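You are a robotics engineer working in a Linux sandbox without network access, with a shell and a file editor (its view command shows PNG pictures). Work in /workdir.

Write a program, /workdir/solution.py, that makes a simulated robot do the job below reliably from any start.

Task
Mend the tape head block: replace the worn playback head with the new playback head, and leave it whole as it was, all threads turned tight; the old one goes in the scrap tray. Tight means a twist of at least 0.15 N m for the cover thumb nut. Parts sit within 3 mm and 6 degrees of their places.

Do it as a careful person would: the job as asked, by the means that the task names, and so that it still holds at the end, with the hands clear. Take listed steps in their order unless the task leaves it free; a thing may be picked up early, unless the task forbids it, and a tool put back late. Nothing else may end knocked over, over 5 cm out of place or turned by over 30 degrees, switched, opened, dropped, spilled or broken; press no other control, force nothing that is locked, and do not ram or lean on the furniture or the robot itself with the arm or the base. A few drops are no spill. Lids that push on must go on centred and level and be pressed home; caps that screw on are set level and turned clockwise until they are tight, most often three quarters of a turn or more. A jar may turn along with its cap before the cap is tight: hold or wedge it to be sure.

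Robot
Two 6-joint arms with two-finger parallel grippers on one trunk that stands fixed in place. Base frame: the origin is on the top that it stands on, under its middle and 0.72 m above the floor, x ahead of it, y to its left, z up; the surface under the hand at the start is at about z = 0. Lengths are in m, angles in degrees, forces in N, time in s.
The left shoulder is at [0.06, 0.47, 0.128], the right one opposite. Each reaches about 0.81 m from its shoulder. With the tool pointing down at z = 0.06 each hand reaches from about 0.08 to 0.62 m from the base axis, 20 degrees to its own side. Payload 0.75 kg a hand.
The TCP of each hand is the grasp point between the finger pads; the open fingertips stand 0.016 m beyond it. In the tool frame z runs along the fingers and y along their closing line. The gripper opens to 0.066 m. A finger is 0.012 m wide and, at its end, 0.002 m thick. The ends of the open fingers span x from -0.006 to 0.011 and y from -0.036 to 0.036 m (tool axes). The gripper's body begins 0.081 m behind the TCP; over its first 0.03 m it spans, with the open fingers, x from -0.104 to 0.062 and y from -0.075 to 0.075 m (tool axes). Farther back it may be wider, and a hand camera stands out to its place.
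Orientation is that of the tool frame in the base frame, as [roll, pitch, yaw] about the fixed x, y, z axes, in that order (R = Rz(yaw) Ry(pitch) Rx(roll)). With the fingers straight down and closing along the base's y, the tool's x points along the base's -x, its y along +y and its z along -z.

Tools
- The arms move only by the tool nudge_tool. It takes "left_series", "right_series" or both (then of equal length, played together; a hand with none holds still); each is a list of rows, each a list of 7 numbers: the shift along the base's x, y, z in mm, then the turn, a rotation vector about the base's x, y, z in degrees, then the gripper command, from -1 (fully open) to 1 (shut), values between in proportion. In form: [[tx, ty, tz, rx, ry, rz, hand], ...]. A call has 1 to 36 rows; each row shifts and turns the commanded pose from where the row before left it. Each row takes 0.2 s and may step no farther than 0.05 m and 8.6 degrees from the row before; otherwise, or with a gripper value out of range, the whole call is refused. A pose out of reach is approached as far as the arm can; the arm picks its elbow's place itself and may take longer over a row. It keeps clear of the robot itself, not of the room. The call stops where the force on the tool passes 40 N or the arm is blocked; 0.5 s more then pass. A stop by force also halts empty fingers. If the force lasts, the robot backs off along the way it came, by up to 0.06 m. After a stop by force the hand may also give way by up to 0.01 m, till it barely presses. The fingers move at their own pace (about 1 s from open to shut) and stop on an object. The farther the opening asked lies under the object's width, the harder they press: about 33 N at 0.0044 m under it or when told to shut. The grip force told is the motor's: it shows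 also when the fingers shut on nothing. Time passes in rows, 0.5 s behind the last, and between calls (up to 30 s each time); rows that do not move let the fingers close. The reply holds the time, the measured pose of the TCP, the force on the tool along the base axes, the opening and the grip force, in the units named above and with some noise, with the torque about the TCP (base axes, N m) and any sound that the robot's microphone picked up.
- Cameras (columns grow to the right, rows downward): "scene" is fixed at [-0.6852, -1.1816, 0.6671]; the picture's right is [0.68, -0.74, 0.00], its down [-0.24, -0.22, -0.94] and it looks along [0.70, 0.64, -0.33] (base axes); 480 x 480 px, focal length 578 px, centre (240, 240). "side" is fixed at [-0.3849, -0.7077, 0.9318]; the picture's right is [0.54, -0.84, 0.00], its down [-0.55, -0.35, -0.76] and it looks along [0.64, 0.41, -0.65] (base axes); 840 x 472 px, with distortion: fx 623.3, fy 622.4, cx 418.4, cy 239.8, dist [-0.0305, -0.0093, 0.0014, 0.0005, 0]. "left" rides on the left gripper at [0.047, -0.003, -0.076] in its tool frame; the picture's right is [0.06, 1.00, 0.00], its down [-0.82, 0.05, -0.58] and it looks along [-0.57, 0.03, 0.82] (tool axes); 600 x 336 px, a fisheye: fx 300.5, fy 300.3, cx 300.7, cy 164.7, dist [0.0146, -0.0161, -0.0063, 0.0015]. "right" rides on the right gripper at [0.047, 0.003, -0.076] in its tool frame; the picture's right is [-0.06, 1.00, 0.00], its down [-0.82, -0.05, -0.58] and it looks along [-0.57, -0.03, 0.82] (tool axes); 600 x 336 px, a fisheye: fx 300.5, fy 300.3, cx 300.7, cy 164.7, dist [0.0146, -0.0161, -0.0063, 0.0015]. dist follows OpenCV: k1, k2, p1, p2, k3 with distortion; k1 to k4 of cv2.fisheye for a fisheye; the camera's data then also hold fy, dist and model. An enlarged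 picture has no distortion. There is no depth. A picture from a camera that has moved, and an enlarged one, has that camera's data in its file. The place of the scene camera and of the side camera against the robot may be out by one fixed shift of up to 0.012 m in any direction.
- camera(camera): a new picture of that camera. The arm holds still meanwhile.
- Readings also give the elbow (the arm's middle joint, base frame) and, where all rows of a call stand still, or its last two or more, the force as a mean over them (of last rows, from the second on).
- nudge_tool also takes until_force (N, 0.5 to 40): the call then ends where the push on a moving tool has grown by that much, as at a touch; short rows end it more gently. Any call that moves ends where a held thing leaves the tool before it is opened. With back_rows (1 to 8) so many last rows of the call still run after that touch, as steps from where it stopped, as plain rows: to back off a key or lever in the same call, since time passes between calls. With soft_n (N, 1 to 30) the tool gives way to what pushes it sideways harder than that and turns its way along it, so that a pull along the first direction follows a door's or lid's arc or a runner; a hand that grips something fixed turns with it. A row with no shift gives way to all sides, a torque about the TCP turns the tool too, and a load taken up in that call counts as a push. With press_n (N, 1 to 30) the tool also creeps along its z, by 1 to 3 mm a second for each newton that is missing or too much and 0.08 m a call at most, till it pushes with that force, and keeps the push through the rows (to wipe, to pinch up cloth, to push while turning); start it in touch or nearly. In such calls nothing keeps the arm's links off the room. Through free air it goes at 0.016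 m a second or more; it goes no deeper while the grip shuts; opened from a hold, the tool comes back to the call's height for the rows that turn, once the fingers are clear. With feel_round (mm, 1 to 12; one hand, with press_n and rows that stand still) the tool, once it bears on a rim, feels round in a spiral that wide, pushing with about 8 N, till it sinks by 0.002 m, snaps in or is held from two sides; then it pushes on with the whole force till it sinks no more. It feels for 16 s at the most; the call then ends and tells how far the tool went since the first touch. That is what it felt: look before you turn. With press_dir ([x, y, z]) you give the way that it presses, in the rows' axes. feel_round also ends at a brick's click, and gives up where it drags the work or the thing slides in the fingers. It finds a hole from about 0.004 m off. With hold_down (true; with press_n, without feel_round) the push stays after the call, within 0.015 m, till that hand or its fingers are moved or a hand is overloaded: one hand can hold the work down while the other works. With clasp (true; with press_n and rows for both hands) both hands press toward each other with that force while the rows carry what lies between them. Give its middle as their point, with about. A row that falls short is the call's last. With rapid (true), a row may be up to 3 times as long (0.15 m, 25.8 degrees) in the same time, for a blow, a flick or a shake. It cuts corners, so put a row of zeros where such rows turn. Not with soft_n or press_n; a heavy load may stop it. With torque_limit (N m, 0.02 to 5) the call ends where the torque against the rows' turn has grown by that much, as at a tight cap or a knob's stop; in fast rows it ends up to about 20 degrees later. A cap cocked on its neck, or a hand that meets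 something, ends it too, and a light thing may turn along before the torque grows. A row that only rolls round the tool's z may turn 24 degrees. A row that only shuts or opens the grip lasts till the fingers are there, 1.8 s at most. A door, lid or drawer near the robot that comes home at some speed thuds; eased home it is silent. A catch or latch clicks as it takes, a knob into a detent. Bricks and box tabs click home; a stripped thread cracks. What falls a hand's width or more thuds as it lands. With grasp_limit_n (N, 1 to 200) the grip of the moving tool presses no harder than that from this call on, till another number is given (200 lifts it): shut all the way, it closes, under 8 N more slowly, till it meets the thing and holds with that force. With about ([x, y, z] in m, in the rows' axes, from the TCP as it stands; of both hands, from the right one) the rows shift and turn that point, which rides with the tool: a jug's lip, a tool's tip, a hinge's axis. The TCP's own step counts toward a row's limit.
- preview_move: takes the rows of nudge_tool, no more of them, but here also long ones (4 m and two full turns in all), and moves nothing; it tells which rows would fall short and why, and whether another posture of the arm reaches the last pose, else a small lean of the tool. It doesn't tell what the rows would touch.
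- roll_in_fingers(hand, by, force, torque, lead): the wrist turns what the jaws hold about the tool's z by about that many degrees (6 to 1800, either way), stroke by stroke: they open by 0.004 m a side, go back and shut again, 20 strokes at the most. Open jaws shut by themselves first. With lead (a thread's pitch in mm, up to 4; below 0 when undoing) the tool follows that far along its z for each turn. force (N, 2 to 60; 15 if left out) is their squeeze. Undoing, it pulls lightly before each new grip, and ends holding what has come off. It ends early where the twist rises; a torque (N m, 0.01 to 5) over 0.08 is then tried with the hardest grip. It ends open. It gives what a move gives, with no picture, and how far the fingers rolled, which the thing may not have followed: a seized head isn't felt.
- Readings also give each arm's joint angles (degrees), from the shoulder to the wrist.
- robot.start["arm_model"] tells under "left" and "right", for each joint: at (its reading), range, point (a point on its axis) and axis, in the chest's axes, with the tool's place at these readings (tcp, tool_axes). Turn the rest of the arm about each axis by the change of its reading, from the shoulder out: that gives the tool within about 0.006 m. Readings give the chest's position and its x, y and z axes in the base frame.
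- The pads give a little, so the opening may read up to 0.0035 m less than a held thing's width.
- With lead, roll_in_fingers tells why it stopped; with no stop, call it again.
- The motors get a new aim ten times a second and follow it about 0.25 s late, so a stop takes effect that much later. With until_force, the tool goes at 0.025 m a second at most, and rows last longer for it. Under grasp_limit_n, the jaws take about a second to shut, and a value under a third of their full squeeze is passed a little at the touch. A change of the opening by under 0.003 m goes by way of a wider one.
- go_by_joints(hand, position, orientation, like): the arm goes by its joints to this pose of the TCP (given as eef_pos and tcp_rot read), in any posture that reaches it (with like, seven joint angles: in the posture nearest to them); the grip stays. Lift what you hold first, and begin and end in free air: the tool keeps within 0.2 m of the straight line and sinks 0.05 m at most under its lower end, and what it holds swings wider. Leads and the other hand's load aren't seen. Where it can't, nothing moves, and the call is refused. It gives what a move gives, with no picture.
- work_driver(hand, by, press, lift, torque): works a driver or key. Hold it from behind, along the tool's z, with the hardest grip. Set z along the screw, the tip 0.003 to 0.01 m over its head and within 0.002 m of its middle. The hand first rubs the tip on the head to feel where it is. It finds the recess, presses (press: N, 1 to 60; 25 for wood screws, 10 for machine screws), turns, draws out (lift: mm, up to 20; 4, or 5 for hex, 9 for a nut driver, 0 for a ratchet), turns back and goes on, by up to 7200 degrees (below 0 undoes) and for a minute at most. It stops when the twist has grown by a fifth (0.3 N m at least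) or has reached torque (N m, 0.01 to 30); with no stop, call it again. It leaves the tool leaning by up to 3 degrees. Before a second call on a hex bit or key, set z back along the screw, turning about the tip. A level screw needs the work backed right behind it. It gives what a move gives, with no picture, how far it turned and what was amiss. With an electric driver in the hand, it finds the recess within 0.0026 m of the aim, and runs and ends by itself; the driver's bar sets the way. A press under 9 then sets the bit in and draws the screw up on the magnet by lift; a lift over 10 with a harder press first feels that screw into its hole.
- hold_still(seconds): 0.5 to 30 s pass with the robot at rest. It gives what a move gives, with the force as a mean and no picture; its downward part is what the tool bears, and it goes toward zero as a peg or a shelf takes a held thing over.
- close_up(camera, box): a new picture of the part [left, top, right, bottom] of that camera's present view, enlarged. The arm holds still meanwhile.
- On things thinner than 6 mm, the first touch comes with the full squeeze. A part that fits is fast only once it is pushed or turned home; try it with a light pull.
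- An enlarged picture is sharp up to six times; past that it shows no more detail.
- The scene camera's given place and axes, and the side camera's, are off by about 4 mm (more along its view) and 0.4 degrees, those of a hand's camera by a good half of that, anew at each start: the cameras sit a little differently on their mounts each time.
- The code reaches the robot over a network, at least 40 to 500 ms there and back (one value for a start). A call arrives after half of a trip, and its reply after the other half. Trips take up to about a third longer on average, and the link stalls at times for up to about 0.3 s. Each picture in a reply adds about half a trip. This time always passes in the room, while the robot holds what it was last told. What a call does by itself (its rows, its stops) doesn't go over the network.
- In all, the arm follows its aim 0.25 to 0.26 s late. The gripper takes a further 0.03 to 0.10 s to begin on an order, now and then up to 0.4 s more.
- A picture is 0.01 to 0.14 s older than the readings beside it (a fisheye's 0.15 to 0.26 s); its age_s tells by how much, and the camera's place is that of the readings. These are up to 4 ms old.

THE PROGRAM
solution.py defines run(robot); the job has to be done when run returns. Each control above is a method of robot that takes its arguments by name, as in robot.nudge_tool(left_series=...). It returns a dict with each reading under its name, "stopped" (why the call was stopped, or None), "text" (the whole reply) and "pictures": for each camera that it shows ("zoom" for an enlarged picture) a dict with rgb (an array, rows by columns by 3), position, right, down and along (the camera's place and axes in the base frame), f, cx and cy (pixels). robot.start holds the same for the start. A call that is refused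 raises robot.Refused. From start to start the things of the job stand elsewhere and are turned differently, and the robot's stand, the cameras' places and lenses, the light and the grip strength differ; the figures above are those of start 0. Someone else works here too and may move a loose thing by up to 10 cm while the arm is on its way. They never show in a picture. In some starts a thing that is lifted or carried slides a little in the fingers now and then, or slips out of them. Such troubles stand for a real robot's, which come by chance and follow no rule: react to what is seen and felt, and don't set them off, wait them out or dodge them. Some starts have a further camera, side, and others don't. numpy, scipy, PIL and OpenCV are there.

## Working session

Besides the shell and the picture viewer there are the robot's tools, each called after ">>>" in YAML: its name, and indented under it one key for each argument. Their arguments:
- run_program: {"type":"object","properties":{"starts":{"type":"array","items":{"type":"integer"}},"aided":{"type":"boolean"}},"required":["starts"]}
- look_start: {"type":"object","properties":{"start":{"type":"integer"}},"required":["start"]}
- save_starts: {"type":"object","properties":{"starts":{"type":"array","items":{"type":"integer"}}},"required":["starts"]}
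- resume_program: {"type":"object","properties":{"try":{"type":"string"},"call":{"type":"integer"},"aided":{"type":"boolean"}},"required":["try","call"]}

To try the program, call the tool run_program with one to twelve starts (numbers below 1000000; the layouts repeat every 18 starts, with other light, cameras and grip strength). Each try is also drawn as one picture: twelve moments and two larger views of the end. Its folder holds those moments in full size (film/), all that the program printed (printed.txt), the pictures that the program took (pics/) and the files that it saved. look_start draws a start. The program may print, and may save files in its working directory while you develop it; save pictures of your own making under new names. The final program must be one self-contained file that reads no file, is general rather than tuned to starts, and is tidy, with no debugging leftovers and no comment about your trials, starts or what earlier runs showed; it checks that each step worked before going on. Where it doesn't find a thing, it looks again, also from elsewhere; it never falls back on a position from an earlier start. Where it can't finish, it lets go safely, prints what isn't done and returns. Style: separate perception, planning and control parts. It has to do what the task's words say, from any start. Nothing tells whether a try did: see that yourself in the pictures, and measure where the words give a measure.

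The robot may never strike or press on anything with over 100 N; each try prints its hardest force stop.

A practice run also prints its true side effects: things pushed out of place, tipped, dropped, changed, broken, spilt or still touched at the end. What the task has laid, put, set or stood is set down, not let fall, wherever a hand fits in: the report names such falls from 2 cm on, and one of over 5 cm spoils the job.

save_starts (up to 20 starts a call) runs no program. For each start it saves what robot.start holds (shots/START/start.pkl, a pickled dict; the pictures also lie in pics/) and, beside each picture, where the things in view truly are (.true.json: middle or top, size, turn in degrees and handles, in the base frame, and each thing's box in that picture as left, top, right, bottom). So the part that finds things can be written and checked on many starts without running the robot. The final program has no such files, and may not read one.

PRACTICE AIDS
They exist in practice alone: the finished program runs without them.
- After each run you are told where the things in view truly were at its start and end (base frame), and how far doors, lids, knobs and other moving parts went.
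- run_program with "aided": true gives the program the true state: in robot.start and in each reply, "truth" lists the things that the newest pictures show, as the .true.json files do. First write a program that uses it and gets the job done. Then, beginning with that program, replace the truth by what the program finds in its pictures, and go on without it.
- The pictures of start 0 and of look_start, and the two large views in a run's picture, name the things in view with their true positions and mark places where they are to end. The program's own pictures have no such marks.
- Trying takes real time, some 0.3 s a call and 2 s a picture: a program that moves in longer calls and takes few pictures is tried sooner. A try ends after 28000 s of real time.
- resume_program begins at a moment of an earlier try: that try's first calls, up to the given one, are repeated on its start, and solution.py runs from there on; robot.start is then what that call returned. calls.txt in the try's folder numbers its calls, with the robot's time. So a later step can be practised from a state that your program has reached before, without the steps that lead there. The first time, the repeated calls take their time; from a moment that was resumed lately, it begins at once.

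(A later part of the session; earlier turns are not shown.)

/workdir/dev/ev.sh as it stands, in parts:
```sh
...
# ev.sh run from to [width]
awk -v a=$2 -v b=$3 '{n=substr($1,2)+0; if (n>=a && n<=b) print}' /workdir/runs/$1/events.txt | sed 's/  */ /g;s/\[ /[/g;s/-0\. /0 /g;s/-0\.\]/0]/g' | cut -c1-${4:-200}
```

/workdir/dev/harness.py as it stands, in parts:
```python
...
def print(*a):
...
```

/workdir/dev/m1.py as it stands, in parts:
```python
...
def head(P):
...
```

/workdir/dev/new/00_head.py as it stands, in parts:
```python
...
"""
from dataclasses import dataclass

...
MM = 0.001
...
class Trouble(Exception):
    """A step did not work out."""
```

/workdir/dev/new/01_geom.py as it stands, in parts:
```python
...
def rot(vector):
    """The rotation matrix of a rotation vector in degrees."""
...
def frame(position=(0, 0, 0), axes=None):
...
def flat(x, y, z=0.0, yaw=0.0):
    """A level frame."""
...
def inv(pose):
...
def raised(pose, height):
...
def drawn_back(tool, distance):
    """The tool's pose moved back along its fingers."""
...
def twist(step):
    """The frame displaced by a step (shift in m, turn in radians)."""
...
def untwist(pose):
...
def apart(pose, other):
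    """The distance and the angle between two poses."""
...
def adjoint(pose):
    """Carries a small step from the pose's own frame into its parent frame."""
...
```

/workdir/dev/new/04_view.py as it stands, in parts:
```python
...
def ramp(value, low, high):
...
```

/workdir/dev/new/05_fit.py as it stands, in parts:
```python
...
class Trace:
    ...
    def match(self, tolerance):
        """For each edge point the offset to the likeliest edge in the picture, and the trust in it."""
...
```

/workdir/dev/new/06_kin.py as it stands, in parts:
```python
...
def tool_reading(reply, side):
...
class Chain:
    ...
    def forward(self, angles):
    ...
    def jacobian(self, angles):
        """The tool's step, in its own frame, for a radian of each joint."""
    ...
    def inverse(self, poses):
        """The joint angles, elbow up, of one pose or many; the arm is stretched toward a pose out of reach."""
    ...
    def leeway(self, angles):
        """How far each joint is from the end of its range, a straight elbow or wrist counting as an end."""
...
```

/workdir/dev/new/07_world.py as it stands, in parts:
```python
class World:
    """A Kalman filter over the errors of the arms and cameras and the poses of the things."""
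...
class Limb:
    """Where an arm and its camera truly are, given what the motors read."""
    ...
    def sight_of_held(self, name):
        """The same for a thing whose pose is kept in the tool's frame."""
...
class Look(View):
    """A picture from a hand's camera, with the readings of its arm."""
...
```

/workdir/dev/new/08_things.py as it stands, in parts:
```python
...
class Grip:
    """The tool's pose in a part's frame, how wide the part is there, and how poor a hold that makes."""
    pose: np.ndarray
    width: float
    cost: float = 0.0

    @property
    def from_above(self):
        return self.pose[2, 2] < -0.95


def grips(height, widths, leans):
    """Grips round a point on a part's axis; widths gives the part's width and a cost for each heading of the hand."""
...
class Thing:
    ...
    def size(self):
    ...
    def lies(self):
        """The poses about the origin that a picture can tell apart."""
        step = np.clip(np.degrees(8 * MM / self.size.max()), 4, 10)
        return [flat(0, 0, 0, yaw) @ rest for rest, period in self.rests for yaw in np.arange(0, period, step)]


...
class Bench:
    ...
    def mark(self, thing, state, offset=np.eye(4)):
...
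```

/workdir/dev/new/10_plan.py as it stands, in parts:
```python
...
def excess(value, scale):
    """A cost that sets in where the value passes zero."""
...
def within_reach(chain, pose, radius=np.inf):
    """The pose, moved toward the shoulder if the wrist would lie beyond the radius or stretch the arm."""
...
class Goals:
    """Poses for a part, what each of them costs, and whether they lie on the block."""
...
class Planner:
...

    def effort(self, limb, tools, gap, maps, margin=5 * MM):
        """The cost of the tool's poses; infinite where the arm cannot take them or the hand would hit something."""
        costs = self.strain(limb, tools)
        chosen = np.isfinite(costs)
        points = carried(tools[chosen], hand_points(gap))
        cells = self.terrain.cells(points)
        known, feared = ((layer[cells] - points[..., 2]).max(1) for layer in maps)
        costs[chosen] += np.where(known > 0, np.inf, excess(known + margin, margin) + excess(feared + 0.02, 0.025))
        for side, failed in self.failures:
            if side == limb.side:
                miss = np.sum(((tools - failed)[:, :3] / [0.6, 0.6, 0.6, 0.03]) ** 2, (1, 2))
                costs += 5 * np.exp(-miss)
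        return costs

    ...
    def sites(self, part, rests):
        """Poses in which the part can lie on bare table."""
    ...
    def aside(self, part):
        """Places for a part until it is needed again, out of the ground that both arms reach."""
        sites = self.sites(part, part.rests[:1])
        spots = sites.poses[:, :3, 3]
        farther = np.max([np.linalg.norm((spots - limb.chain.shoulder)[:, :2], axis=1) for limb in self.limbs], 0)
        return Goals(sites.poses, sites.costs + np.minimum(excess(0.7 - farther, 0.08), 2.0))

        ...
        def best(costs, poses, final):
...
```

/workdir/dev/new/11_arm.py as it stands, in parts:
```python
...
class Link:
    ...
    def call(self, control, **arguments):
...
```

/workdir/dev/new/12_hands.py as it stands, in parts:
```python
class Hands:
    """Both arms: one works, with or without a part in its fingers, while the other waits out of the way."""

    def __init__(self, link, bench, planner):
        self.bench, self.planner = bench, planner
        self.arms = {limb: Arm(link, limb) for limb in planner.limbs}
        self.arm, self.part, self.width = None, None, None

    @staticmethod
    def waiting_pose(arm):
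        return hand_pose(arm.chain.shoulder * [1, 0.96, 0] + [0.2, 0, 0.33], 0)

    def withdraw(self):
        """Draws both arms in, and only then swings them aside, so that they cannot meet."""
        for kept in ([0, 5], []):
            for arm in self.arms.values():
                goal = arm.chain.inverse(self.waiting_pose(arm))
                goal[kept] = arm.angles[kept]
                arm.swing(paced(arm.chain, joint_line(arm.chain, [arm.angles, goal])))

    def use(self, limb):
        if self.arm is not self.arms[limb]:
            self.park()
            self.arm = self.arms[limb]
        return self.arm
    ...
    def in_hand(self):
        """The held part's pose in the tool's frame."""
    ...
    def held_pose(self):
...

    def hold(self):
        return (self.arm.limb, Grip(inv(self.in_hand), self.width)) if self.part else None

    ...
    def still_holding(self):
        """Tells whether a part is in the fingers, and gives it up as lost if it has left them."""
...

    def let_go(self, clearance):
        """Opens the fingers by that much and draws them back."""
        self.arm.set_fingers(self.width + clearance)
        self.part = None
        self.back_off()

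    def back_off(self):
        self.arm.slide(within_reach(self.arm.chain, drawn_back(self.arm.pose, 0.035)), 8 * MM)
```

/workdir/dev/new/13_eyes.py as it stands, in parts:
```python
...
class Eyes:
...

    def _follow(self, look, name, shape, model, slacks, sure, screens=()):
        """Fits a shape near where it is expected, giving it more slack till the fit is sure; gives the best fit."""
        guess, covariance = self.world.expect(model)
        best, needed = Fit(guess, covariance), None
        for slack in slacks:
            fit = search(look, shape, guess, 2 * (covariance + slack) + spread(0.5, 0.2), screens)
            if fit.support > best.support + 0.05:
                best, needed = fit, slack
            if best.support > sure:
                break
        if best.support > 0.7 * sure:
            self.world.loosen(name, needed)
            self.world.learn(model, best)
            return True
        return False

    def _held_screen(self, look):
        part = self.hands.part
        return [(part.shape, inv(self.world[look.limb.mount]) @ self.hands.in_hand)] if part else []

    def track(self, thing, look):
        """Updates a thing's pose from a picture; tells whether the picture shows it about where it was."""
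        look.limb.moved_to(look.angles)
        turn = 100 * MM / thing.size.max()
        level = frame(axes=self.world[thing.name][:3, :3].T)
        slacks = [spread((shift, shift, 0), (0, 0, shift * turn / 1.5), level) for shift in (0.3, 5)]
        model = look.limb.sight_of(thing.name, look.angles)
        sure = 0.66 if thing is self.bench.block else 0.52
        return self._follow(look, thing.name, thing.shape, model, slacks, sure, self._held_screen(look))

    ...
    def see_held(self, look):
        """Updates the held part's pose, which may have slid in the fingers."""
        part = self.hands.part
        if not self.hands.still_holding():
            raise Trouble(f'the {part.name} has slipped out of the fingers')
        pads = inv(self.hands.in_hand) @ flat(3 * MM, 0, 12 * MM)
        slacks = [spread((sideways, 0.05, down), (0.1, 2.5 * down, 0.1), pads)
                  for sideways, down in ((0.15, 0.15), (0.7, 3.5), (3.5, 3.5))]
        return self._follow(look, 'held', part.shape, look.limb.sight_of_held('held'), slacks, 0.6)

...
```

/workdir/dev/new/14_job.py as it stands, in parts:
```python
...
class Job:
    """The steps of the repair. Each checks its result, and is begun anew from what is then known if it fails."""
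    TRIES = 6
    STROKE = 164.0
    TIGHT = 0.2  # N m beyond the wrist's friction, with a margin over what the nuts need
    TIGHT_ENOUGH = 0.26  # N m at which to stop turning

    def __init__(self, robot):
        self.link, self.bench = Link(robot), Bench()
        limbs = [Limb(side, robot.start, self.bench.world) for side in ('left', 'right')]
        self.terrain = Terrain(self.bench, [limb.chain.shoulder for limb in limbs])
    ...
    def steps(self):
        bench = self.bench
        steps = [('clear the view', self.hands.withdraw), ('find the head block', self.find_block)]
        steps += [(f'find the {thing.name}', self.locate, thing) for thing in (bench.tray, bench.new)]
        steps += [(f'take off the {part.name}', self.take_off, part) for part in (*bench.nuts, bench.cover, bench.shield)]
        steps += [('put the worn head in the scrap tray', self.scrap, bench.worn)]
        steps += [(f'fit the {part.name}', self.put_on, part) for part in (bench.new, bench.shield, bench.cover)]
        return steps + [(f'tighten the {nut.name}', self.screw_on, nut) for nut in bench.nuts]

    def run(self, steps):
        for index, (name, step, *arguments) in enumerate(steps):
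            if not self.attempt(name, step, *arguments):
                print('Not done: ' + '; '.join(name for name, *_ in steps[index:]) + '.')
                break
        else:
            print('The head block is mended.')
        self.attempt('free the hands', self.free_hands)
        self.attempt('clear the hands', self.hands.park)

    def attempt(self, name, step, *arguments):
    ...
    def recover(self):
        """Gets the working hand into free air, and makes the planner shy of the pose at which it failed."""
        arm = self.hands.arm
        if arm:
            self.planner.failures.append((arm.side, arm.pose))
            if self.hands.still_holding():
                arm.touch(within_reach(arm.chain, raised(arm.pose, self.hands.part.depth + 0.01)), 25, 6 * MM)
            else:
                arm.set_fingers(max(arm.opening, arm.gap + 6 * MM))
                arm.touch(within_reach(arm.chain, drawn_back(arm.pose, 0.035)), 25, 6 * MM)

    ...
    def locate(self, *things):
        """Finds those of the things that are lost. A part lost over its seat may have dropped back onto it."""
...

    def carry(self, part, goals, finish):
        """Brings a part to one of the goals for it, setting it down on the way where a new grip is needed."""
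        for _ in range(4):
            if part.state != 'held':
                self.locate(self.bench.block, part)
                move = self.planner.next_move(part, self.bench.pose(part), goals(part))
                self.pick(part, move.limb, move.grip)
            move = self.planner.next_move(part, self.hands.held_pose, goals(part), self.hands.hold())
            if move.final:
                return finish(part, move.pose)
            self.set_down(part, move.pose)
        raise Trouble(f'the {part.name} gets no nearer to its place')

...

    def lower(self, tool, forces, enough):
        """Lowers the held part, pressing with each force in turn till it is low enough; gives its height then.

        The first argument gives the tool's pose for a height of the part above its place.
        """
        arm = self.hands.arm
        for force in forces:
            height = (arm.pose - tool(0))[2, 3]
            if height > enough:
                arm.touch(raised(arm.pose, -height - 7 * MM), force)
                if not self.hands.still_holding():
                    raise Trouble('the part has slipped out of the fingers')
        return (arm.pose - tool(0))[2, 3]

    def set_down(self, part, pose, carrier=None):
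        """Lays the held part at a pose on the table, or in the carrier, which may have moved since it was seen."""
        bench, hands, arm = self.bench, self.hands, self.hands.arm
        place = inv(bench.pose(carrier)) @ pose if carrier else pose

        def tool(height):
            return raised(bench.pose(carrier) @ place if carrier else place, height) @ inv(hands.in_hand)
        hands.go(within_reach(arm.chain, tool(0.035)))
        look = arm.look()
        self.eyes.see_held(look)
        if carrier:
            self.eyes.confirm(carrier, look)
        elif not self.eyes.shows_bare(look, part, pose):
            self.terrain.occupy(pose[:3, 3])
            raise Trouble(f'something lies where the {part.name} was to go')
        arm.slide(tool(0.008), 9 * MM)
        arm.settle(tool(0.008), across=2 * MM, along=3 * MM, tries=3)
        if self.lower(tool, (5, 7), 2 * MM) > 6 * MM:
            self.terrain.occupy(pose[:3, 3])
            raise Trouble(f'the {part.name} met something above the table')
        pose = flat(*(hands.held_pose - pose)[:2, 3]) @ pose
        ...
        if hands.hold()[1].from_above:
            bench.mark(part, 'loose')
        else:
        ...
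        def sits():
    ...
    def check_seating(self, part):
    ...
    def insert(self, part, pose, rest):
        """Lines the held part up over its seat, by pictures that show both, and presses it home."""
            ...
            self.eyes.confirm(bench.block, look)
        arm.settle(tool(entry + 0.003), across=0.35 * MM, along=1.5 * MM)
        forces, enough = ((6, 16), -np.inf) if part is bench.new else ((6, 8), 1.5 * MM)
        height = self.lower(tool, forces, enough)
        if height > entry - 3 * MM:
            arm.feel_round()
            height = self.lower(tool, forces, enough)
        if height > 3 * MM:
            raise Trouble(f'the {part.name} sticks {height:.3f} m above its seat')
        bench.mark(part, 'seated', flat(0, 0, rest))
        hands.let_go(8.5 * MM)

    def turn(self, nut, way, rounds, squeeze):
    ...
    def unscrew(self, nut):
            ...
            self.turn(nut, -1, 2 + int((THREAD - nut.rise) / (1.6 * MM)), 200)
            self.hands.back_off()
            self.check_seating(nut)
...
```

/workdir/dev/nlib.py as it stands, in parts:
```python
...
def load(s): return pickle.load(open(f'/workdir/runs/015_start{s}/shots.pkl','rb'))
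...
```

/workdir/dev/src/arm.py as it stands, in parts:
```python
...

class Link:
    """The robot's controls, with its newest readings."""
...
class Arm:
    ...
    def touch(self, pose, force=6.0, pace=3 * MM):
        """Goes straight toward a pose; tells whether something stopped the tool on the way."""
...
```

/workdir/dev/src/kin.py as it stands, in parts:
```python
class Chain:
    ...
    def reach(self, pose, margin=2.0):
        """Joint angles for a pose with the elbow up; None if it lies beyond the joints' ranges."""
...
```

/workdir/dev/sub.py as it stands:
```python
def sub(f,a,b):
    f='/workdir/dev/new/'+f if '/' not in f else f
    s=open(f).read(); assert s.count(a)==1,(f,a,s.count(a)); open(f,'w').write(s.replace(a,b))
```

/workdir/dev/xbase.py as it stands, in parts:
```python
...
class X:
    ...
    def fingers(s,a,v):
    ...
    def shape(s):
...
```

```bash
cd /workdir
for s in 0 3 13 17; do echo == $s; grep "see held\|closed" runs/020_start$s/events.txt | sed 's/  */ /g;s/\[ /[/g;s/-0\. /0 /g;s/-0\.\]/0]/g;s/ yaw.*//;s/see held//' | cut -c1-170; done; python - <<'P'
import sys; sys.path.insert(0,'dev')
from nlib import *
s=pickle.load(open('shots/0/start.pkl','rb')); l=Limb('right',s,World()); print(l.chain.limits,l.chain.crook,l.chain.upper,l.chain.fore,l.chain.hand)
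P
```

```text
== 0
#89 t268 closed first nut 0.0207 33.1
#91 t270  r True 0.68/53[-1.5 0.1 -2.8][0 -0.8 0. ] [2.8 -0.1 21.2]
#93 t274  r True 0.68/52[-1.1 0.2 -2.7][0 -0.3 0. ] [2.8 -0.1 21.3]
#140 t420 closed second nut 0.0207 33.4
#142 t422  r True 0.63/55[-1. 0.1 -2.6][0. -0.7 0 ] [2.8 0 22.2]
#144 t426  r True 0.66/54[-1.3 0.1 -2.9][0 -0.5 0. ] [2.8 0 22.3]
#158 t445 closed cover 0.0153 32.9
#160 t447  r True 0.79/111[-0.1 0.2 0.2][0 0 0] [3.8 -0.1 22.2]
#162 t450  r True 0.82/112[0.2 0 0.4][-0.1 -0.1 0. ] [3.9 -0.1 22. ]
#176 t471 closed hum shield 0.0299 33.2
#178 t473  r True 0.79/113[0.2 0.5 -2.5][-0.5 0 0. ] [4.4 -0.1 42.9]
#180 t477  r True 0.76/113[0.1 0.9 -2.2][0.1 0 -0.1] [4.3 -0.1 43. ]
#192 t496 closed worn head 0.0209 32.9
#194 t497  r True 0.69/50[0.2 0 -1. ][-0.2 -0.2 0.1] [3.4 -0.1 34.5]
#196 t503  r True 0.60/49[0.1 0.3 -0.9][0. -0.1 0.1] 0.79/47[0 2.7 5.3][13.8 -0.1 0.1] [-1.8 -0.1 32.9]
#207 t518  r True 0.77/46[0 -1.4 4.5][0.2 0 0. ] [-0.5 -0.1 31.3]
#227 t547 closed new head 0.0211 33.5
#229 t548  r True 0.68/51[0.1 0.6 -2.1][-0.5 -0.1 0.2] [2.8 0 35.8]
#231 t554  r True 0.76/50[0.2 0.7 -2. ][0. -0.1 0.2] [2.8 -0.1 35.9]
#233 t558  r True 0.74/50[0.1 0.7 -1.8][0 0 0.1] [2.8 -0.1 36. ]
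#257 t593 closed hum shield 0.03 33.0
#259 t595  r True 0.77/113[0.3 1.4 -5. ][-0.5 -0.1 -0.1] [3.3 -0.2 45.2]
#261 t598  r True 0.76/113[0.1 1.9 -5. ][-0.1 -0.1 -0.1] [3.3 -0.2 45.4]
#263 t602  r True 0.78/113[0.1 1.7 -4.6][-0.1 0 -0.1] [3.2 -0.2 45.6]
#285 t637 closed cover 0.0154 33.0
#287 t639  r True 0.81/113[-0.1 0.1 -1. ][0 0 0.1] [2.6 -0.1 24.3]
#289 t643  r True 0.22/113[0.1 -0.4 -0.2][0 -0.4 0. ] 0.81/116[-0.2 0. -7.1][0 -0.4 0 ] [2.4 -0.1 31.2]
#291 t644  r True 0.79/116[-0.2 0.1 -0.3][0 0. 0] [2.3 -0.1 31.4]
#309 t675 closed first nut 0.0208 33.0
#311 t677  r True 0.64/55[-1.2 0.2 -2.9][0 -1.1 0. ] [2.4 -0.1 20.1]
#313 t680  r True 0.67/55[-1.3 0.1 -3.2][0 -0.8 0. ] [2.5 -0.1 20.2]
#315 t682  r True 0.67/55[-1.2 0.1 -2.8][0 -0.6 0. ] [2.6 -0.1 20.3]
#390 t857 closed second nut 0.0208 33.2
#392 t858  r True 0.67/53[-1.1 0.1 -3.2][0. -1.4 0. ] [3.9 0 21.5]
#394 t862  r True 0.59/54 0.61/54 0.67/53 [2.4 0 23.4]
#396 t864  r True 0.71/54[-1.2 0 -2.4][0. -0.4 0. ] [1.7 0 24.5]
== 3
#96 t271 closed first nut 0.0203 33.0
#98 t273  r True 0.78/53[-0.3 0.2 -1.3][-0.2 -0.5 0. ] [2.7 0 20.6]
#100 t277  r True 0.63/54[-0.4 0.2 -1.1][0 -0.1 0. ] [2.7 0 20.7]
#151 t417 closed second nut 0.0202 33.1
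#153 t418  r True 0.77/55[-0.7 0.5 -1.8][0.1 0.2 0. ] [1.9 0 21.2]
#155 t422  r True 0.64/53[-0.5 0.3 -1.2][0. 0. 0.] [1.9 0 21.3]
#168 t439 closed cover 0.0154 33.5
#170 t441  r True 0.83/111[0.6 0 0.1][0. 0 0.1] [4. 0. 23.8]
#172 t444  r True 0.82/111[0.1 0. 0.2][-0.1 0 0 ] [4. 0. 23.7]
#187 t466 closed hum shield 0.03 33.0
#189 t469  r True 0.84/116[0. 0.2 -2.1][-0.1 0. 0. ] [4. 0. 44.3]
#191 t473  r True 0.73/116[0.1 0.9 -2. ][0.2 0 0 ] [3.8 0 44.4]
#204 t492 closed worn head 0.0208 32.9
#206 t494  r True 0.74/49[0. 0.4 -0.4][0.4 0. 0.1] [3. 0 34.6]
#208 t499  r True 0.64/49[0. 0.2 -0.4][-0.1 0 0. ] [3. 0 34.6]
#225 t528 closed worn head 0.0207 32.9
#227 t530  l True 0.62/51[0.1 -0.1 0 ][-0.5 0 0. ] [2.7 0. 34.9]
#229 t532  l True 0.82/51[0. 0. 0.1][0.1 0 0 ] [2.7 0. 34.8]
#250 t575 closed new head 0.0207 33.3
#252 t577  r True 0.73/54[0 -0.1 0.2][-0.1 -0.1 -0.1] [-11.5 0 29.4]
#254 t583  r True 0.72/54[-0.1 0.1 0.2][-0.1 0.1 -0.1] [-11.5 0. 29.5]
#274 t620 closed new head 0.0208 33.5
#276 t622  r True 0.85/49[0.1 0.6 -0.1][0. -0.1 0.1] [2.2 0 34.4]
#278 t626  r True 0.90/50[0. 0 -0.1][-0.1 0 0. ] [2.3 0 34.4]
#280 t628  r True 0.90/50[0.1 0.1 -0.2][0 0 0.] [2.3 -0.1 34.4]
#313 t673 closed hum shield 0.03 32.8
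#315 t675  r True 0.70/116[0.2 0.9 -1.7][0.1 0 -0.2] [4. -0.1 44.6]
== 13
#91 t296 closed first nut 0.021 33.0
#93 t298  r True 0.75/56[-0.9 0.1 -1.2][0. -0.4 0. ] [2.3 0 21.8]
#95 t302  r True 0.69/56[-0.7 0.1 -1.4][0. -0.1 0. ] [2.3 0 21.9]
#135 t446 closed second nut 0.0207 33.3
#137 t448  r True 0.66/53[-0.9 -0.3 -1.9][0. -0.1 0. ] [3. -0.1 21.4]
#139 t453  r True 0.75/53[-0.8 -0.3 -1.9][0 0 0.] [3. -0.1 21.5]
#154 t479 closed cover 0.0152 33.1
#156 t481  r True 0.79/114[0.3 0. 0.4][0.1 0 0. ] [3.2 0 23.3]
#158 t486  r True 0.83/114[0.2 0 0.3][0 -0.1 0. ] [3.3 0 23.1]
#171 t510 closed hum shield 0.0297 32.9
#173 t513  r True 0.90/71[-0.2 -0.3 -1.9][-0.1 0. 0. ] [3.3 -0.1 44.7]
#175 t520  r True 0.29/71[-0.1 -0.2 -1. ][0.2 0 -0.1] 0.82/70[-0.1 -1.9 -8. ][-2.2 0. 0 ] [2.3 -0.1 50.3]
#188 t545 closed worn head 0.0208 32.7
#190 t547  r True 0.68/53[-0.1 -0.3 -0.3][-0.5 0. 0 ] [2.7 0 35.2]
#192 t552  r True 0.77/54[-0.1 -0.2 -0.6][0 0. 0] [2.6 -0.1 35.3]
#202 t570  r True 0.64/54[-0.1 -0.1 -0.1][0.1 0 0 ] [2.6 -0.1 35.2]
#221 t611 closed new head 0.0207 33.0
#223 t613  r True 0.79/51[0 0.5 -1.1][-0.3 0 -0.1] [2.3 0. 36.3]
#225 t618  r True 0.84/51[0.1 0.4 -1.1][-0.1 0. 0. ] [2.3 0. 36.3]
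#227 t620  r True 0.86/49[0.2 0.4 -1. ][0 0. 0] [2.3 0 36.4]
#250 t661 closed hum shield 0.03 32.4
#252 t663  r True 0.86/72[-0.4 0.5 -1.6][0.2 0.2 -0.1] [3.3 -0.2 44.5]
#254 t670  r True 0.85/72[-0.1 -0.6 -1.3][-0.2 0.1 0. ] [3.2 -0.3 44.6]
#256 t672  r True 0.78/72[-0.1 -0.4 -1.2][0. 0.1 0. ] [3.2 -0.3 44.7]
#279 t717 closed cover 0.0152 32.8
#281 t719  r True 0.84/112[-0.4 0.1 -0.3][0.1 0.1 0. ] [3.1 -0.1 23.4]
#283 t724  r True 0.80/113[-0.1 0. -0.2][0.1 0 0 ] [3.1 -0.1 23.5]
#285 t726  r True 0.83/112[-0.1 0. -0.1][0.1 0. 0 ] [3. -0.1 23.5]
#302 t760 closed first nut 0.021 33.2
#304 t762  r True 0.71/55[-0.7 0.1 -1.8][0. -0.8 0. ] [2.2 0 20.9]
#306 t766  r True 0.69/56[-0.7 0.1 -1.9][0 -0.5 0. ] [2.2 0 21. ]
#308 t768  r True 0.76/56[-0.9 0.1 -2. ][0. -0.1 0. ] [2.2 -0.1 21.1]
#373 t946 closed second nut 0.0207 33.1
#375 t948  r True 0.72/55[-0.5 -0.6 -1.6][0.5 -0.3 0. ] [2.5 -0.1 20.2]
#377 t952  r True 0.71/55[-0.4 -0.6 -1.8][0.3 -0.1 0. ] [2.5 -0.1 20.3]
#379 t955  r True 0.67/55[-0.5 -0.6 -1.8][0.2 -0.1 0. ] [2.5 -0.1 20.3]
== 17
#90 t261 closed first nut 0.0207 33.3
#92 t263  l True 0.71/53[1.2 -0.6 -1.6][-0.3 -0.5 0. ] [2.6 0 20.4]
#94 t266  l True 0.79/54[0.8 -0.4 -1.9][-0.1 -0.2 0 ] [2.5 0 20.5]
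#98 t272  l True 0.71/54[0.7 -0.3 -1.8][0. 0.1 0 ] [2.5 0 20.6]
#102 t278  l True 0.76/54[0.6 -0.3 -1.7][0. 0. 0] [2.5 0 20.7]
#106 t284  l True 0.78/54[0.7 -0.3 -1.8][0 0 0] [2.4 0 20.8]
#163 t439 closed second nut 0.0205 33.2
#165 t440  r True 0.71/53[0.2 0.9 -1.9][-0.4 -0.1 0. ] [2.5 0 21.4]
#167 t444  r True 0.62/54[0. 0.3 -1.1][-0.1 0.1 0 ] [2.6 0 21.5]
#184 t472 closed cover 0.0152 33.0
#186 t475  l True 0.81/111[-0.4 -0.1 0.3][0.1 -0.1 0. ] [3.4 -0.1 23.7]
#188 t478  l True 0.85/111[-0.2 -0.1 0.4][0. 0.1 0. ] [3.5 -0.1 23.6]
#205 t508 closed hum shield 0.0302 33.3
#207 t511  r True 0.81/117[0. 0.7 -2.2][-0.1 0.1 0.1] [3.3 0. 43.3]
#209 t514  r True 0.64/117[0. 0.7 -2.1][0. 0.1 0. ] [3.3 0. 43.5]
#226 t543 closed worn head 0.0212 33.1
#228 t545  l True 0.72/58[-0.1 0 -2. ][-0.2 0. 0.1] [3.6 -0.1 36. ]
#230 t549  l True 0.72/59[0 -0.6 -1.5][-0.2 0. -0.1] [3.5 -0.1 36. ]
#249 t587 closed new head 0.0212 32.7
#251 t589  l True 0.81/55[0.2 -0.8 -1.4][0.4 0 0.2] [3.2 0.1 34.6]
#253 t593  l True 0.77/54[0.2 -0.4 -1.3][0 0 0] [3.2 0.1 34.6]
#255 t595  l True 0.77/55[0.2 -0.5 -1.5][0. 0 0] [3.2 0.2 34.7]
#284 t640 closed hum shield 0.03 33.1
#286 t642  r True 0.62/117[0.2 0.4 -1.4][0 -0.1 0.2] [2.3 -0.1 44.6]
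#288 t645  r True 0.82/117[0. 0.2 -1. ][0.1 0 -0.1] [2.4 -0.1 44.8]
#290 t648  r True 0.79/117[0. 0.3 -0.9][0. 0 0] [2.4 -0.1 44.8]
#305 t669  r True 0.80/116[0. 0.3 -0.8][0. 0 0] [2.4 -0.1 44.9]
#307 t671  r True 0.81/117[0. 0.2 -0.7][-0.1 0 0 ] [2.4 -0.1 44.9]
#337 t723 closed cover 0.0153 32.7
#339 t725  l True 0.81/115[0.1 -0.1 -0.2][0.2 0 0.1] [2.8 -0.1 24.4]
#341 t728  l True 0.83/114[0.1 0 -0.2][0.1 0 0. ] [2.7 -0.1 24.5]
#343 t730  l True 0.84/114[0.1 0. -0.1][0.1 -0.1 0. ] [2.7 -0.1 24.5]
#369 t773 closed first nut 0.0206 33.1
#371 t775  l True 0.71/54[1.1 -0.6 -3.3][0.4 0.6 0. ] [2.6 0 20.4]
#373 t780  l True 0.74/54[1.1 -0.5 -3. ][0.2 0.4 0 ] [2.6 0 20.5]
#375 t782  l True 0.60/54[0.8 -0.3 -1.7][0 -0.1 0 ] [2.5 0 20.6]
#434 t931 closed second nut 0.0206 33.3
#436 t933  r True 0.51/53 0.57/52 0.57/54 [2.4 0. 19.6]
#438 t936  r True 0.79/54[0.1 1.7 -2.5][-0.7 0 0. ] [1.2 0 21.1]
#440 t938  r True 0.82/55[0.1 1. -1.4][0.2 0 0 ] [0.8 0 21.3]
[[-175.  175.]
 [-104.   70.]
 [   2.  178.]
 [-175.  175.]
 [-105.  126.]
 [-175.  175.]] 11.226128384437288 0.30584867173162616 0.3000133997007467 0.1998106103288812
```

```bash
cd /workdir && python - <<'P'
import pickle,glob,collections,re
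C=collections.Counter(); ex={}
for f in glob.glob('runs/0[12]*/log.pkl'):
    try: L=pickle.load(open(f,'rb'))
    except Exception as e: continue
    for x in L:
        try: n,k,r=x
        except: continue
        if not isinstance(r,dict) or 'text' not in r: continue
        for l in r['text'].splitlines():
            if re.match(r'(left_|right_|time|chest)',l): continue
            key=(n,re.sub(r'-?[\d.]+','N',l)[:230],r.get('stopped') is not None); C[key]+=1
        for a in r: ex[a]=1
for k,v in C.most_common(45): print(v,k)
print(list(ex))
P
```

```text
1438 ('nudge_tool', "right joints allow a turn about the tool's z of: [N, N]", False)
556 ('close_up', 'N times; it has an f, cx and cy of its own', False)
266 ('nudge_tool', "left joints allow a turn about the tool's z of: [N, N]", False)
62 ('nudge_tool', "right joints allow a turn about the tool's z of: [N, N]", True)
58 ('nudge_tool', "stopped in row N (right hand): the force on the tool changed by as much as was asked; the commanded pose now lies on the row's line, as far along as the tool got", True)
36 ('camera', 'taken', False)
12 ('nudge_tool', "left joints allow a turn about the tool's z of: [N, N]", True)
10 ('nudge_tool', "stopped in row N (left hand): the force on the tool changed by as much as was asked; the commanded pose now lies on the row's line, as far along as the tool got", True)
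5 ('nudge_tool', 'heard: pop', False)
5 ('roll_in_fingers', 'fingers rolled: N', False)
5 ('roll_in_fingers', 'strokes: N', False)
4 ('nudge_tool', 'heard: snap', True)
2 ('nudge_tool', 'the left tool went since the first touch: [N, N, N]', True)
2 ('nudge_tool', 'stopped in row N (left hand): it sank and bears again, or is held from two sides; the commanded pose is now the measured one', True)
2 ('nudge_tool', 'the right tool went since the first touch: [N, N, N]', True)
2 ('nudge_tool', 'stopped in row N (right hand): it sank and bears again, or is held from two sides; the commanded pose is now the measured one', True)
1 ('nudge_tool', 'stopped in row N (right hand): the torque grew by the amount asked; the commanded pose is now the measured one', True)
1 ('roll_in_fingers', 'fingers rolled: N', True)
1 ('roll_in_fingers', 'strokes: N', True)
1 ('roll_in_fingers', 'stopped: the grip shut on nothing', True)
1 ('nudge_tool', 'stopped in row N (right hand): the held thing left the tool; the commanded pose is now the measured one', True)
1 ('nudge_tool', "right hand out of reach, approached as far as the arm can: row N (row N: the arm would meet the robot's body; short by N m and N degrees)", False)
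1 ('nudge_tool', 'right hand out of reach, approached as far as the arm can: row N (row N: joint N at its end (N is at the shoulder); short by N m and N degrees)', False)
1 ('nudge_tool', 'heard: snap', False)
['stopped', 'text', 'time', 'left_eef_pos', 'left_tcp_rot', 'left_contact_force', 'left_wrist_torque', 'left_finger_gap', 'left_grasp_force', 'left_joint angles', 'left_elbow', 'right_eef_pos', 'right_tcp_rot', 'right_contact_force', 'right_wrist_torque', 'right_finger_gap', 'right_grasp_force', 'right_joint angles', 'right_elbow', 'chest position', 'chest axes', 'truth', 'pictures', "right joints allow a turn about the tool's z of", '1.09 times; it has an f, cx and cy of its own', 'left_mean force', 'right_mean force', 'stopped in row 3 (right hand)', 'heard', 'stopped in row 8 (right hand)', 'stopped in row 15 (right hand)', 'stopped in row 9 (right hand)', 'stopped in row 6 (right hand)', "left joints allow a turn about the tool's z of", 'taken', 'stopped in row 5 (left hand)', 'stopped in row 4 (right hand)', 'stopped in row 7 (left hand)', 'stopped in row 3 (left hand)', 'stopped in row 4 (left hand)', 'the left tool went since the first touch', 'stopped in row 2 (left hand)', 'stopped in row 1 (right hand)', 'the right tool went since the first touch', 'stopped in row 2 (right hand)', 'stopped in row 5 (right hand)', 'fingers rolled', 'strokes', 'stopped in row 10 (right hand)', 'right hand out of reach, approached as far as the arm can', '4.74 times; it has an f, cx and cy of its own', 'stopped in row 7 (right hand)', 'stopped in row 14 (right hand)', 'stopped in row 12 (right hand)']
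```

```bash
cd /workdir && cp -r dev/new dev/new_020 && cat > dev/new/11_arm.py <<'P'
# ======================================================================================================================
# Control: the arms
# ======================================================================================================================

class Link:
    """The robot's controls, with its newest readings and the sounds that it has heard."""

    def __init__(self, robot):
        self.robot, self.readings, self.sounds = robot, robot.start, ''

    def call(self, control, **arguments):
        try:
            reply = getattr(self.robot, control)(**arguments)
        except self.robot.Refused as refusal:
            raise Trouble(f'{control} was refused: {refusal}')
        if 'left_eef_pos' in reply:
            self.readings = reply
        self.sounds += str(reply.get('heard', ''))
        return reply


class Arm:
    """Moves one arm to true poses, making up for the sag and the friction of its joints."""
    FRICTION = np.array([0.18, 0.45, 0.48, 0.1, 0.22, 0.15])  # degrees by which a turning joint trails its command
    BINDING = np.array([0.0, 1.5, 0.0, 0.0, 0.0, 0.0])  # degrees more for each metre of the hand's lever
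    DROOP = np.array([0.0, -2.7, -1.4, 0.0, 0.0, 0.0])  # degrees of sag for each metre of that lever
    STIFFNESS = np.array([45.0, 230.0, 330.0, 10.0, 70.0, 10.0])  # N m for each radian
    SMALLEST_STEP = np.array([0.07, 0.13, 0.13, 0.05, 0.05, 0.12])
    OPEN = 66 * MM

    def __init__(self, link, limb):
        self.link, self.limb, self.chain, self.side = link, limb, limb.chain, limb.side
        self.aim = self.goal = tool_reading(link.readings, self.side)
        self.opening = self.OPEN
        self.trims = np.zeros((2, 6))  # what each joint has been found to need more, going back and forth

    @property
    def angles(self):
        return self.chain.inverse(tool_reading(self.link.readings, self.side))

    @property
    def pose(self):
        return self.limb.tool(self.angles)

    @property
    def gap(self):
        return self.link.readings[self.side + '_finger_gap']

    @property
    def twisting(self):
        """The torque with which the last joint rolls the tool."""
        return -tool_reading(self.link.readings, self.side)[:3, 2] @ self.link.readings[self.side + '_wrist_torque']

    def height_over(self, pose):
        return self.pose[2, 3] - pose[2, 3]

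    def look(self, wide=False):
        if wide:
            picture = self.link.call('camera', camera=self.side)['pictures'][self.side]
        else:
            picture = self.link.call('close_up', camera=self.side, box=[100, 0, 500, 336])['pictures']['zoom']
        return Look(picture, self.limb, self.angles, self.gap)

    def command_for(self, angles, way=0):
        """The command that holds the joints at these angles, or drives them there the given way (-1, 0, 1)."""
        levers = self.limb.levers(angles)
        lead = self.FRICTION + self.BINDING * np.abs(levers) + (self.trims[1] - self.trims[0]) / 2
        return np.clip(angles + self.DROOP * levers + self.trims.mean(0) + way * lead, *self.chain.limits.T)

    def nudge(self, rows, **options):
        """Plays (shift, turn, opening) rows; gives the reason if they were cut short."""
        rows = [[*map(float, np.divide(shift, MM)), *map(float, turn), float(np.clip(1 - 2 * opening / self.OPEN, -1, 1))]
                for shift, turn, opening in rows]
        reply = self.link.call('nudge_tool', **{self.side + '_series': rows}, **options)
        reason = reply['stopped'] or 'out of reach' in reply['text'] and 'a pose was out of reach'
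        if reason:
            self.reset_aim()
        return reason

    def reset_aim(self):
        """Commands the pose at which the arm stands, since the command is not known at the start or after a stop."""
        aim, self.aim = self.chain.forward(self.command_for(self.angles)), tool_reading(self.link.readings, self.side)
        with suppress(Trouble):
            self.link.call('go_by_joints', hand=self.side, position=aim[:3, 3].tolist(),
                           orientation=Rotation.from_matrix(aim[:3, :3]).as_euler('xyz', degrees=True).tolist(),
                           like=self.link.readings[self.side + '_joint angles'])
            self.aim = aim

    def send(self, commands, openings=None, **options):
        """Plays joint commands, each in as few rows as it takes; gives the reason if they were cut short."""
        rows, aim = [], self.aim
        for command, opening in zip(commands, openings or [self.opening] * len(commands)):
            move = untwist(inv(aim) @ self.chain.forward(command))
            only_rolls = np.linalg.norm(move[:3]) < 0.02 * MM and np.linalg.norm(move[3:5]) < 1e-4
            move[:5] *= not only_rolls
            shift, turn = aim[:3, :3] @ move[:3], np.degrees(aim[:3, :3] @ move[3:])
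            count = 1 + int(max(np.linalg.norm(shift) / 0.049, np.linalg.norm(turn) / (23.9 if only_rolls else 8.5)))
            rows += [(shift / count, turn / count, opening)] * count
            aim = frame(aim[:3, 3] + shift, rot(turn) @ aim[:3, :3])
        for first in range(0, len(rows), 36):
            reason = self.nudge(rows[first:first + 36], **options)
            if reason:
                return reason
        self.aim = aim
        return None

    def follow(self, track):
        """Goes through true joint angles, one set a row; gives the reason if it was cut short."""
        commands, previous, way = [], self.angles, np.zeros(6)
        for angles in map(self.limb.readings_for, track):
            way = np.where(np.abs(angles - previous) > 0.02, np.sign(angles - previous), way)
            commands.append(self.command_for(angles, way))
            previous = angles
        return self.send(commands + [commands[-1], self.command_for(previous)])

    def line_to(self, pose, pace):
        """True joint angles along the straight way to a pose, as far as the joints allow."""
        start = self.pose
        distance, angle = apart(start, pose)
        shares = np.linspace(0, 1, int(max(distance / pace, angle / 6)) + 2)
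        track = self.chain.inverse(np.array([start @ twist(untwist(inv(start) @ pose) * share) for share in shares]))
        allowed = (self.chain.leeway(track[1:]).min(1) > 0) & (np.abs(np.diff(track, axis=0)).max(1) < 30)
        return track[1:][:np.cumprod(allowed).sum()] if allowed[0] else track[:1]

    def swing(self, track):
        """Goes along a planned track in free air."""
        self.goal, self.trims = self.chain.forward(track[-1]), self.trims / 2
        self._check(self.follow(track), 0.02)

    def slide(self, pose, pace=6 * MM):
        """Goes straight to a pose nearby."""
        self.goal = pose
        self._check(self.follow(self.line_to(pose, pace)), 0.012)

    def retreat(self, pose):
        """Goes straight toward a pose nearby, as far as it can."""
        self.follow(self.line_to(within_reach(self.chain, pose), 8 * MM))

    def _check(self, reason, tolerance):
        distance, angle = apart(self.pose, self.goal)
        if reason or distance > tolerance or angle > 8:
            raise Trouble(reason or f'the {self.side} arm fell short by {distance:.3f} m and {angle:.0f} degrees')

    def _edge(self, pose, tip, scale, push=0.0):
        """One small step of a tip on the tool, in which the wrist makes up for what the big joints would miss.

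        Gives the joint angles aimed at, the way that each joint was driven, and the reason if it was cut short.
        """
        angles = self.angles
        miss = untwist(inv(self.pose @ tip) @ pose @ tip) / scale
        slopes = np.radians(adjoint(inv(tip)) @ self.chain.jacobian(angles)) / scale[:, None]
        active = np.ones(6, bool)
        for joints in (slice(0, 3), slice(0, 6), slice(0, 0)):
            step = np.linalg.lstsq(slopes * active, miss, rcond=None)[0]
            active[joints] &= np.abs(step[joints]) > self.SMALLEST_STEP[joints]
        way, goal = np.sign(step) * active, angles + step
        driven = self.command_for(goal, way) + np.degrees(push * self.limb.levers(angles) / self.STIFFNESS)
        return goal, way, self.send([driven] * 3 + [self.command_for(goal)] * 2)

    def settle(self, pose, across, along, tip=FINGERTIPS, tries=8):
        """Edges the joints on till the tool rests at a pose, learning how far each of them trails its command."""
        self.goal, scale = pose, tolerances(across, along)
        for _ in range(tries):
            miss = untwist(inv(self.pose @ tip) @ pose @ tip) / scale
            if max(np.linalg.norm(miss[:2]), np.abs(miss[2:]).max()) < 1:
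                return
            goal, way, reason = self._edge(pose, tip, scale)
            self._check(reason, 0.012)
            short = 0.6 * np.clip(goal - self.angles, -0.5, 0.5)
            self.trims = np.clip(self.trims + short * [way < 0, way > 0], -0.9, 0.9)

    def descend(self, pose, tip, push=0.0):
        """Steps straight down to a pose, or till something bears the tool, pressing that much harder than lightly."""
        give = np.sum(self.limb.levers(self.angles) ** 2 / self.STIFFNESS)
        step, stalls = np.clip(6 * give, 2.5 * MM, 6 * MM), 0
        while stalls < 2 and self.height_over(pose) > -2 * MM:
            height = self.height_over(pose)
            *_, reason = self._edge(raised(pose, height - step), tip, tolerances(0.4 * MM, 1.5 * MM), push)
            if reason or push and height - self.height_over(pose) < step:
                break
            stalls = stalls + 1 + (height < 2 * MM) if height - self.height_over(pose) < step / 3 else 0
        self.send([self.command_for(self.angles)])

    def feel_round(self):
        """Lets the tool feel round for a way down from the rim that it bears on."""
        still = [(np.zeros(3), np.zeros(3), self.opening)] * 3
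        if not self.nudge(still, press_n=8, feel_round=3, press_dir=[0, 0, -1]):
            self.reset_aim()

    def set_fingers(self, opening, **options):
        """Opens or shuts the fingers and waits for them."""
        self.opening = opening
        self.nudge([(np.zeros(3), np.zeros(3), opening)], **options)

    def roll(self, turn):
        """Turns the last joint alone, the others staying as they were commanded."""
        reason = self.send([self.chain.inverse(self.aim) + [0, 0, 0, 0, 0, turn]])
        if reason:
            raise Trouble(reason)

    def strokes(self, turn, count, squeeze):
        """Turns what lies between the fingers by strokes of the last joint, coming back open each time."""
        rolls = np.linspace(0, turn, int(abs(turn) / 23.5) + 2)
        commands = list(self.chain.inverse(self.aim) + np.outer(rolls, np.eye(6)[5]))
        openings = ([0.0] * len(rolls) + [self.opening] * len(rolls)) * count + [self.opening] * 3
        commands = (commands + commands[::-1]) * count + commands[:1] * 3
        self.goal = self.pose
        self._check(self.send(commands, openings, grasp_limit_n=squeeze), 0.012)
P
python - <<'P'
import sys; sys.path.insert(0,'/workdir/dev')
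from sub import sub
sub('00_head.py','from dataclasses import dataclass','from contextlib import suppress\nfrom dataclasses import dataclass')
sub('11_arm.py','''class Link:''','''FINGERTIPS = flat(0, 0, 12 * MM)


def tolerances(across, along):
    """How far a step may miss, in the tool's frame, given the misses allowed across and along the fingers."""
    return np.concatenate([[across, across, along], np.radians([0.7, 0.7, 0.4]) * max(1, across / (0.5 * MM))])


class Link:''')
sub('11_arm.py','''        rows = [[*map(float, np.divide(shift, MM)), *map(float, turn), float(np.clip(1 - 2 * opening / self.OPEN, -1, 1))]
                for shift, turn, opening in rows]
''','''        rows = [np.hstack([shift / MM, turn, np.clip(1 - 2 * opening / self.OPEN, -1, 1)]).tolist()
                for shift, turn, opening in rows]
''')
# hands
sub('12_hands.py','''        for kept in ([0, 5], []):
''','''        for arm in self.arms.values():
            arm.reset_aim()
        for kept in ([0, 5], []):
''')
sub('12_hands.py','''    def hold(self):''','''    @property
    def tip(self):
        """The foot of the held part, as a point on the tool."""
        return frame(self.in_hand[:3, 3])

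    def hold(self):''')
sub('12_hands.py','''        self.arm.slide(within_reach(self.arm.chain, drawn_back(self.arm.pose, 0.035)), 8 * MM)''','''        self.arm.retreat(drawn_back(self.arm.pose, 0.035))''')
sub('12_hands.py','''    def let_go(self, clearance):''','''    def check_hold(self):
        part = self.part
        if not self.still_holding():
            raise Trouble(f'the {part.name} has slipped out of the fingers')

    def lower(self, tool, push=0.0):
        """Lowers the held part toward a pose of the tool till it bears on something; gives its height over that."""
        self.arm.descend(tool, self.tip, push)
        self.check_hold()
        return self.arm.height_over(tool)

    def let_go(self, clearance):''')
# eyes
sub('13_eyes.py','''    def _follow(self, look, name, shape, model, slacks, sure, screens=()):
        """Fits a shape near where it is expected, giving it more slack till the fit is sure; gives the best fit."""
''','''    def _follow(self, look, name, shape, model, slacks, sure, gain, screens=()):
        """Updates a pose by a fit near where it is expected, giving it more slack till the fit is sure.

        A fit with more slack counts only if it gains that much support. Tells whether the picture shows the shape.
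        """
''')
sub('13_eyes.py','''            if fit.support > best.support + 0.05:''','''            if needed is None or fit.support > best.support + gain:''')
sub('13_eyes.py','slacks, sure, self._held_screen(look))','slacks, sure, 0.05, self._held_screen(look))')
sub('13_eyes.py','''        part = self.hands.part
        if not self.hands.still_holding():
            raise Trouble(f'the {part.name} has slipped out of the fingers')
''','''        self.hands.check_hold()
''')
sub('13_eyes.py',"return self._follow(look, 'held', part.shape, look.limb.sight_of_held('held'), slacks, 0.6)","self._follow(look, 'held', self.hands.part.shape, look.limb.sight_of_held('held'), slacks, 0.58, 0.24)")
# things
sub('08_things.py','''        """The poses about the origin that a picture can tell apart."""
        step = np.clip(np.degrees(8 * MM / self.size.max()), 4, 10)
        return [flat(0, 0, 0, yaw) @ rest for rest, period in self.rests for yaw in np.arange(0, period, step)]''','''        """The poses about the origin that a picture can tell apart; of two alike, the one nearer to the last."""
        step = np.clip(np.degrees(8 * MM / self.size.max()), 4, 10)
        last = 0 if self.last_seen is None else np.degrees(np.arctan2(self.last_seen[1, 0], self.last_seen[0, 0]))
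        return [flat(0, 0, 0, last + yaw) @ rest for rest, period in self.rests
                for yaw in np.arange(-period / 2, period / 2, step)]''')
# planner
sub('10_plan.py','''    def effort(self, limb''','''    @staticmethod
    def crowding(limb, tools, points):
        """The cost of bringing the hand's points near the trunk or the shoulder, most of all with the elbow folded."""
        trunk, shoulder = (np.linalg.norm(points[..., :2] - centre, axis=2).min(1)
                           for centre in (0, limb.chain.shoulder[:2]))
        folded = ramp(limb.chain.inverse(tools)[:, 2], 140, 152)
        return excess(0.065 - trunk, 0.012) + excess(0.065 - shoulder, 0.01) + folded * excess(0.11 - shoulder, 0.02)

    def effort(self, limb''')
sub('10_plan.py','''        for side, failed in self.failures:''','''        costs[chosen] += self.crowding(limb, tools[chosen], points)
        for side, failed in self.failures:''')
sub('10_plan.py','[0.6, 0.6, 0.6, 0.03]','[0.6, 0.6, 0.6, 0.08]')
sub('10_plan.py','''        """Places for a part until it is needed again, out of the ground that both arms reach."""''','''        """Places for a part until it is needed again, off the ground that both arms reach and from the new head."""''')
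sub('10_plan.py','''        return Goals(sites.poses, sites.costs + np.minimum(excess(0.7 - farther, 0.08), 2.0))''','''        costs = sites.costs + np.minimum(excess(0.7 - farther, 0.08), 2.0)
        if self.bench.new.state == 'loose':
            costs += excess(0.16 - np.linalg.norm(spots - self.bench.pose(self.bench.new)[:3, 3], axis=1), 0.04)
        return Goals(sites.poses, costs)''')
# job
sub('14_job.py','TRIES = 6','TRIES = 8')
sub('14_job.py',"""        steps += [(f'take off the {part.name}', self.take_off, part) for part in (*bench.nuts, bench.cover, bench.shield)]
""","""        steps += [(f'take off the {part.name}', self.take_off, part)
                  for part in (*bench.nuts, bench.cover, bench.shield)]
""")
sub('14_job.py',"""        self.attempt('free the hands', self.free_hands)
""","""        if not self.attempt('free the hands', self.free_hands):
            self.attempt('let go', self.let_go_here)
""")
sub('14_job.py','''(arm.side, arm.pose))''','''(arm.side, arm.goal))''')
sub('14_job.py','''                arm.touch(within_reach(arm.chain, raised(arm.pose, self.hands.part.depth + 0.01)), 25, 6 * MM)''','''                arm.retreat(raised(arm.pose, self.hands.part.depth + 0.01))''')
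sub('14_job.py','''                arm.touch(within_reach(arm.chain, drawn_back(arm.pose, 0.035)), 25, 6 * MM)''','''                self.hands.back_off()''')
sub('14_job.py','''    def carry(self, part, goals, finish):''','''    def let_go_here(self):
        """Lowers the held part onto whatever is under it, as there is no better place for it."""
        if self.hands.still_holding():
            self.hands.lower(raised(self.hands.arm.pose, -self.hands.held_pose[2, 3]))
            self.hands.let_go(14 * MM)

    def carry(self, part, goals, finish):''')
s=open('/workdir/dev/new/14_job.py').read()
a=s.index('    def lower(self, tool, forces'); b=s.index('    def set_down(')
s=s[:a]+s[b:]
open('/workdir/dev/new/14_job.py','w').write(s)
sub('14_job.py','''        arm.slide(tool(0.008), 9 * MM)
        arm.settle(tool(0.008), across=2 * MM, along=3 * MM, tries=3)
        if self.lower(tool, (5, 7), 2 * MM) > 6 * MM:''','''        arm.slide(tool(0.008), 9 * MM)
        if hands.lower(tool(0)) > 6 * MM:''')
sub('14_job.py','''        self.locate(self.bench.block, part)
        if not sits():''','''        self.locate(self.bench.block, part)
        if part.state == 'seated':
            self.check_seating(part)
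        if not sits():''')
sub('14_job.py','''        arm.settle(tool(entry + 0.003), across=0.35 * MM, along=1.5 * MM)
        forces, enough = ((6, 16), -np.inf) if part is bench.new else ((6, 8), 1.5 * MM)
        height = self.lower(tool, forces, enough)
        if height > entry - 3 * MM:
            arm.feel_round()
            height = self.lower(tool, forces, enough)
        if height > 3 * MM:
            raise Trouble(f'the {part.name} sticks {height:.3f} m above its seat')
        bench.mark(part, 'seated', flat(0, 0, rest))
        hands.let_go(8.5 * MM)
''','''        arm.settle(tool(entry + 0.003), across=0.35 * MM, along=1.5 * MM, tip=hands.tip)
        height = self.press_home(tool(0), snaps=part is bench.new)
        if height > 3.5 * MM:
            raise Trouble(f'the {part.name} sticks {height:.3f} m above its seat')
        bench.mark(part, 'seated', flat(0, 0, rest))
        hands.let_go(8.5 * MM)

    def press_home(self, tool, snaps):
        """Lowers the held part till it is home, pressing harder and feeling round if need be; gives its height."""
        arm, self.link.sounds = self.hands.arm, ''
        for feel, push in ((False, 0), (False, 7), (True, 0), (False, 14)):
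            if feel:
                arm.feel_round()
                tool = raised(arm.pose, -arm.height_over(tool))
            height = self.hands.lower(tool, push)
            if 'snap' in self.link.sounds if snaps else height < 2.5 * MM:
                break
        return height
''')
P
grep -n "touch\|\.row(\|leads\b\|find_aim" dev/new/*.py; grep -h "heard" runs/020_start0/events.txt | head -3; python - <<'P'
import pickle
for n,k,r in pickle.load(open('/workdir/runs/020_start0/log.pkl','rb')):
    if 'heard' in r: print(repr(r['heard']))
P
```

```text
dev/new/09_terrain.py:78:    def leads(self, thing, looks):
dev/new/13_eyes.py:133:        for spot in self._leads(thing, tried):
dev/new/13_eyes.py:154:    def _leads(self, thing, tried):
dev/new/13_eyes.py:172:            yield from self.terrain.leads(thing, self.outlook)[:3] * [1, 1, 0]
#193 t496   ! ['heard: pop'] None
#237 t562   ! ['heard: snap'] None
'pop'
'snap'
```

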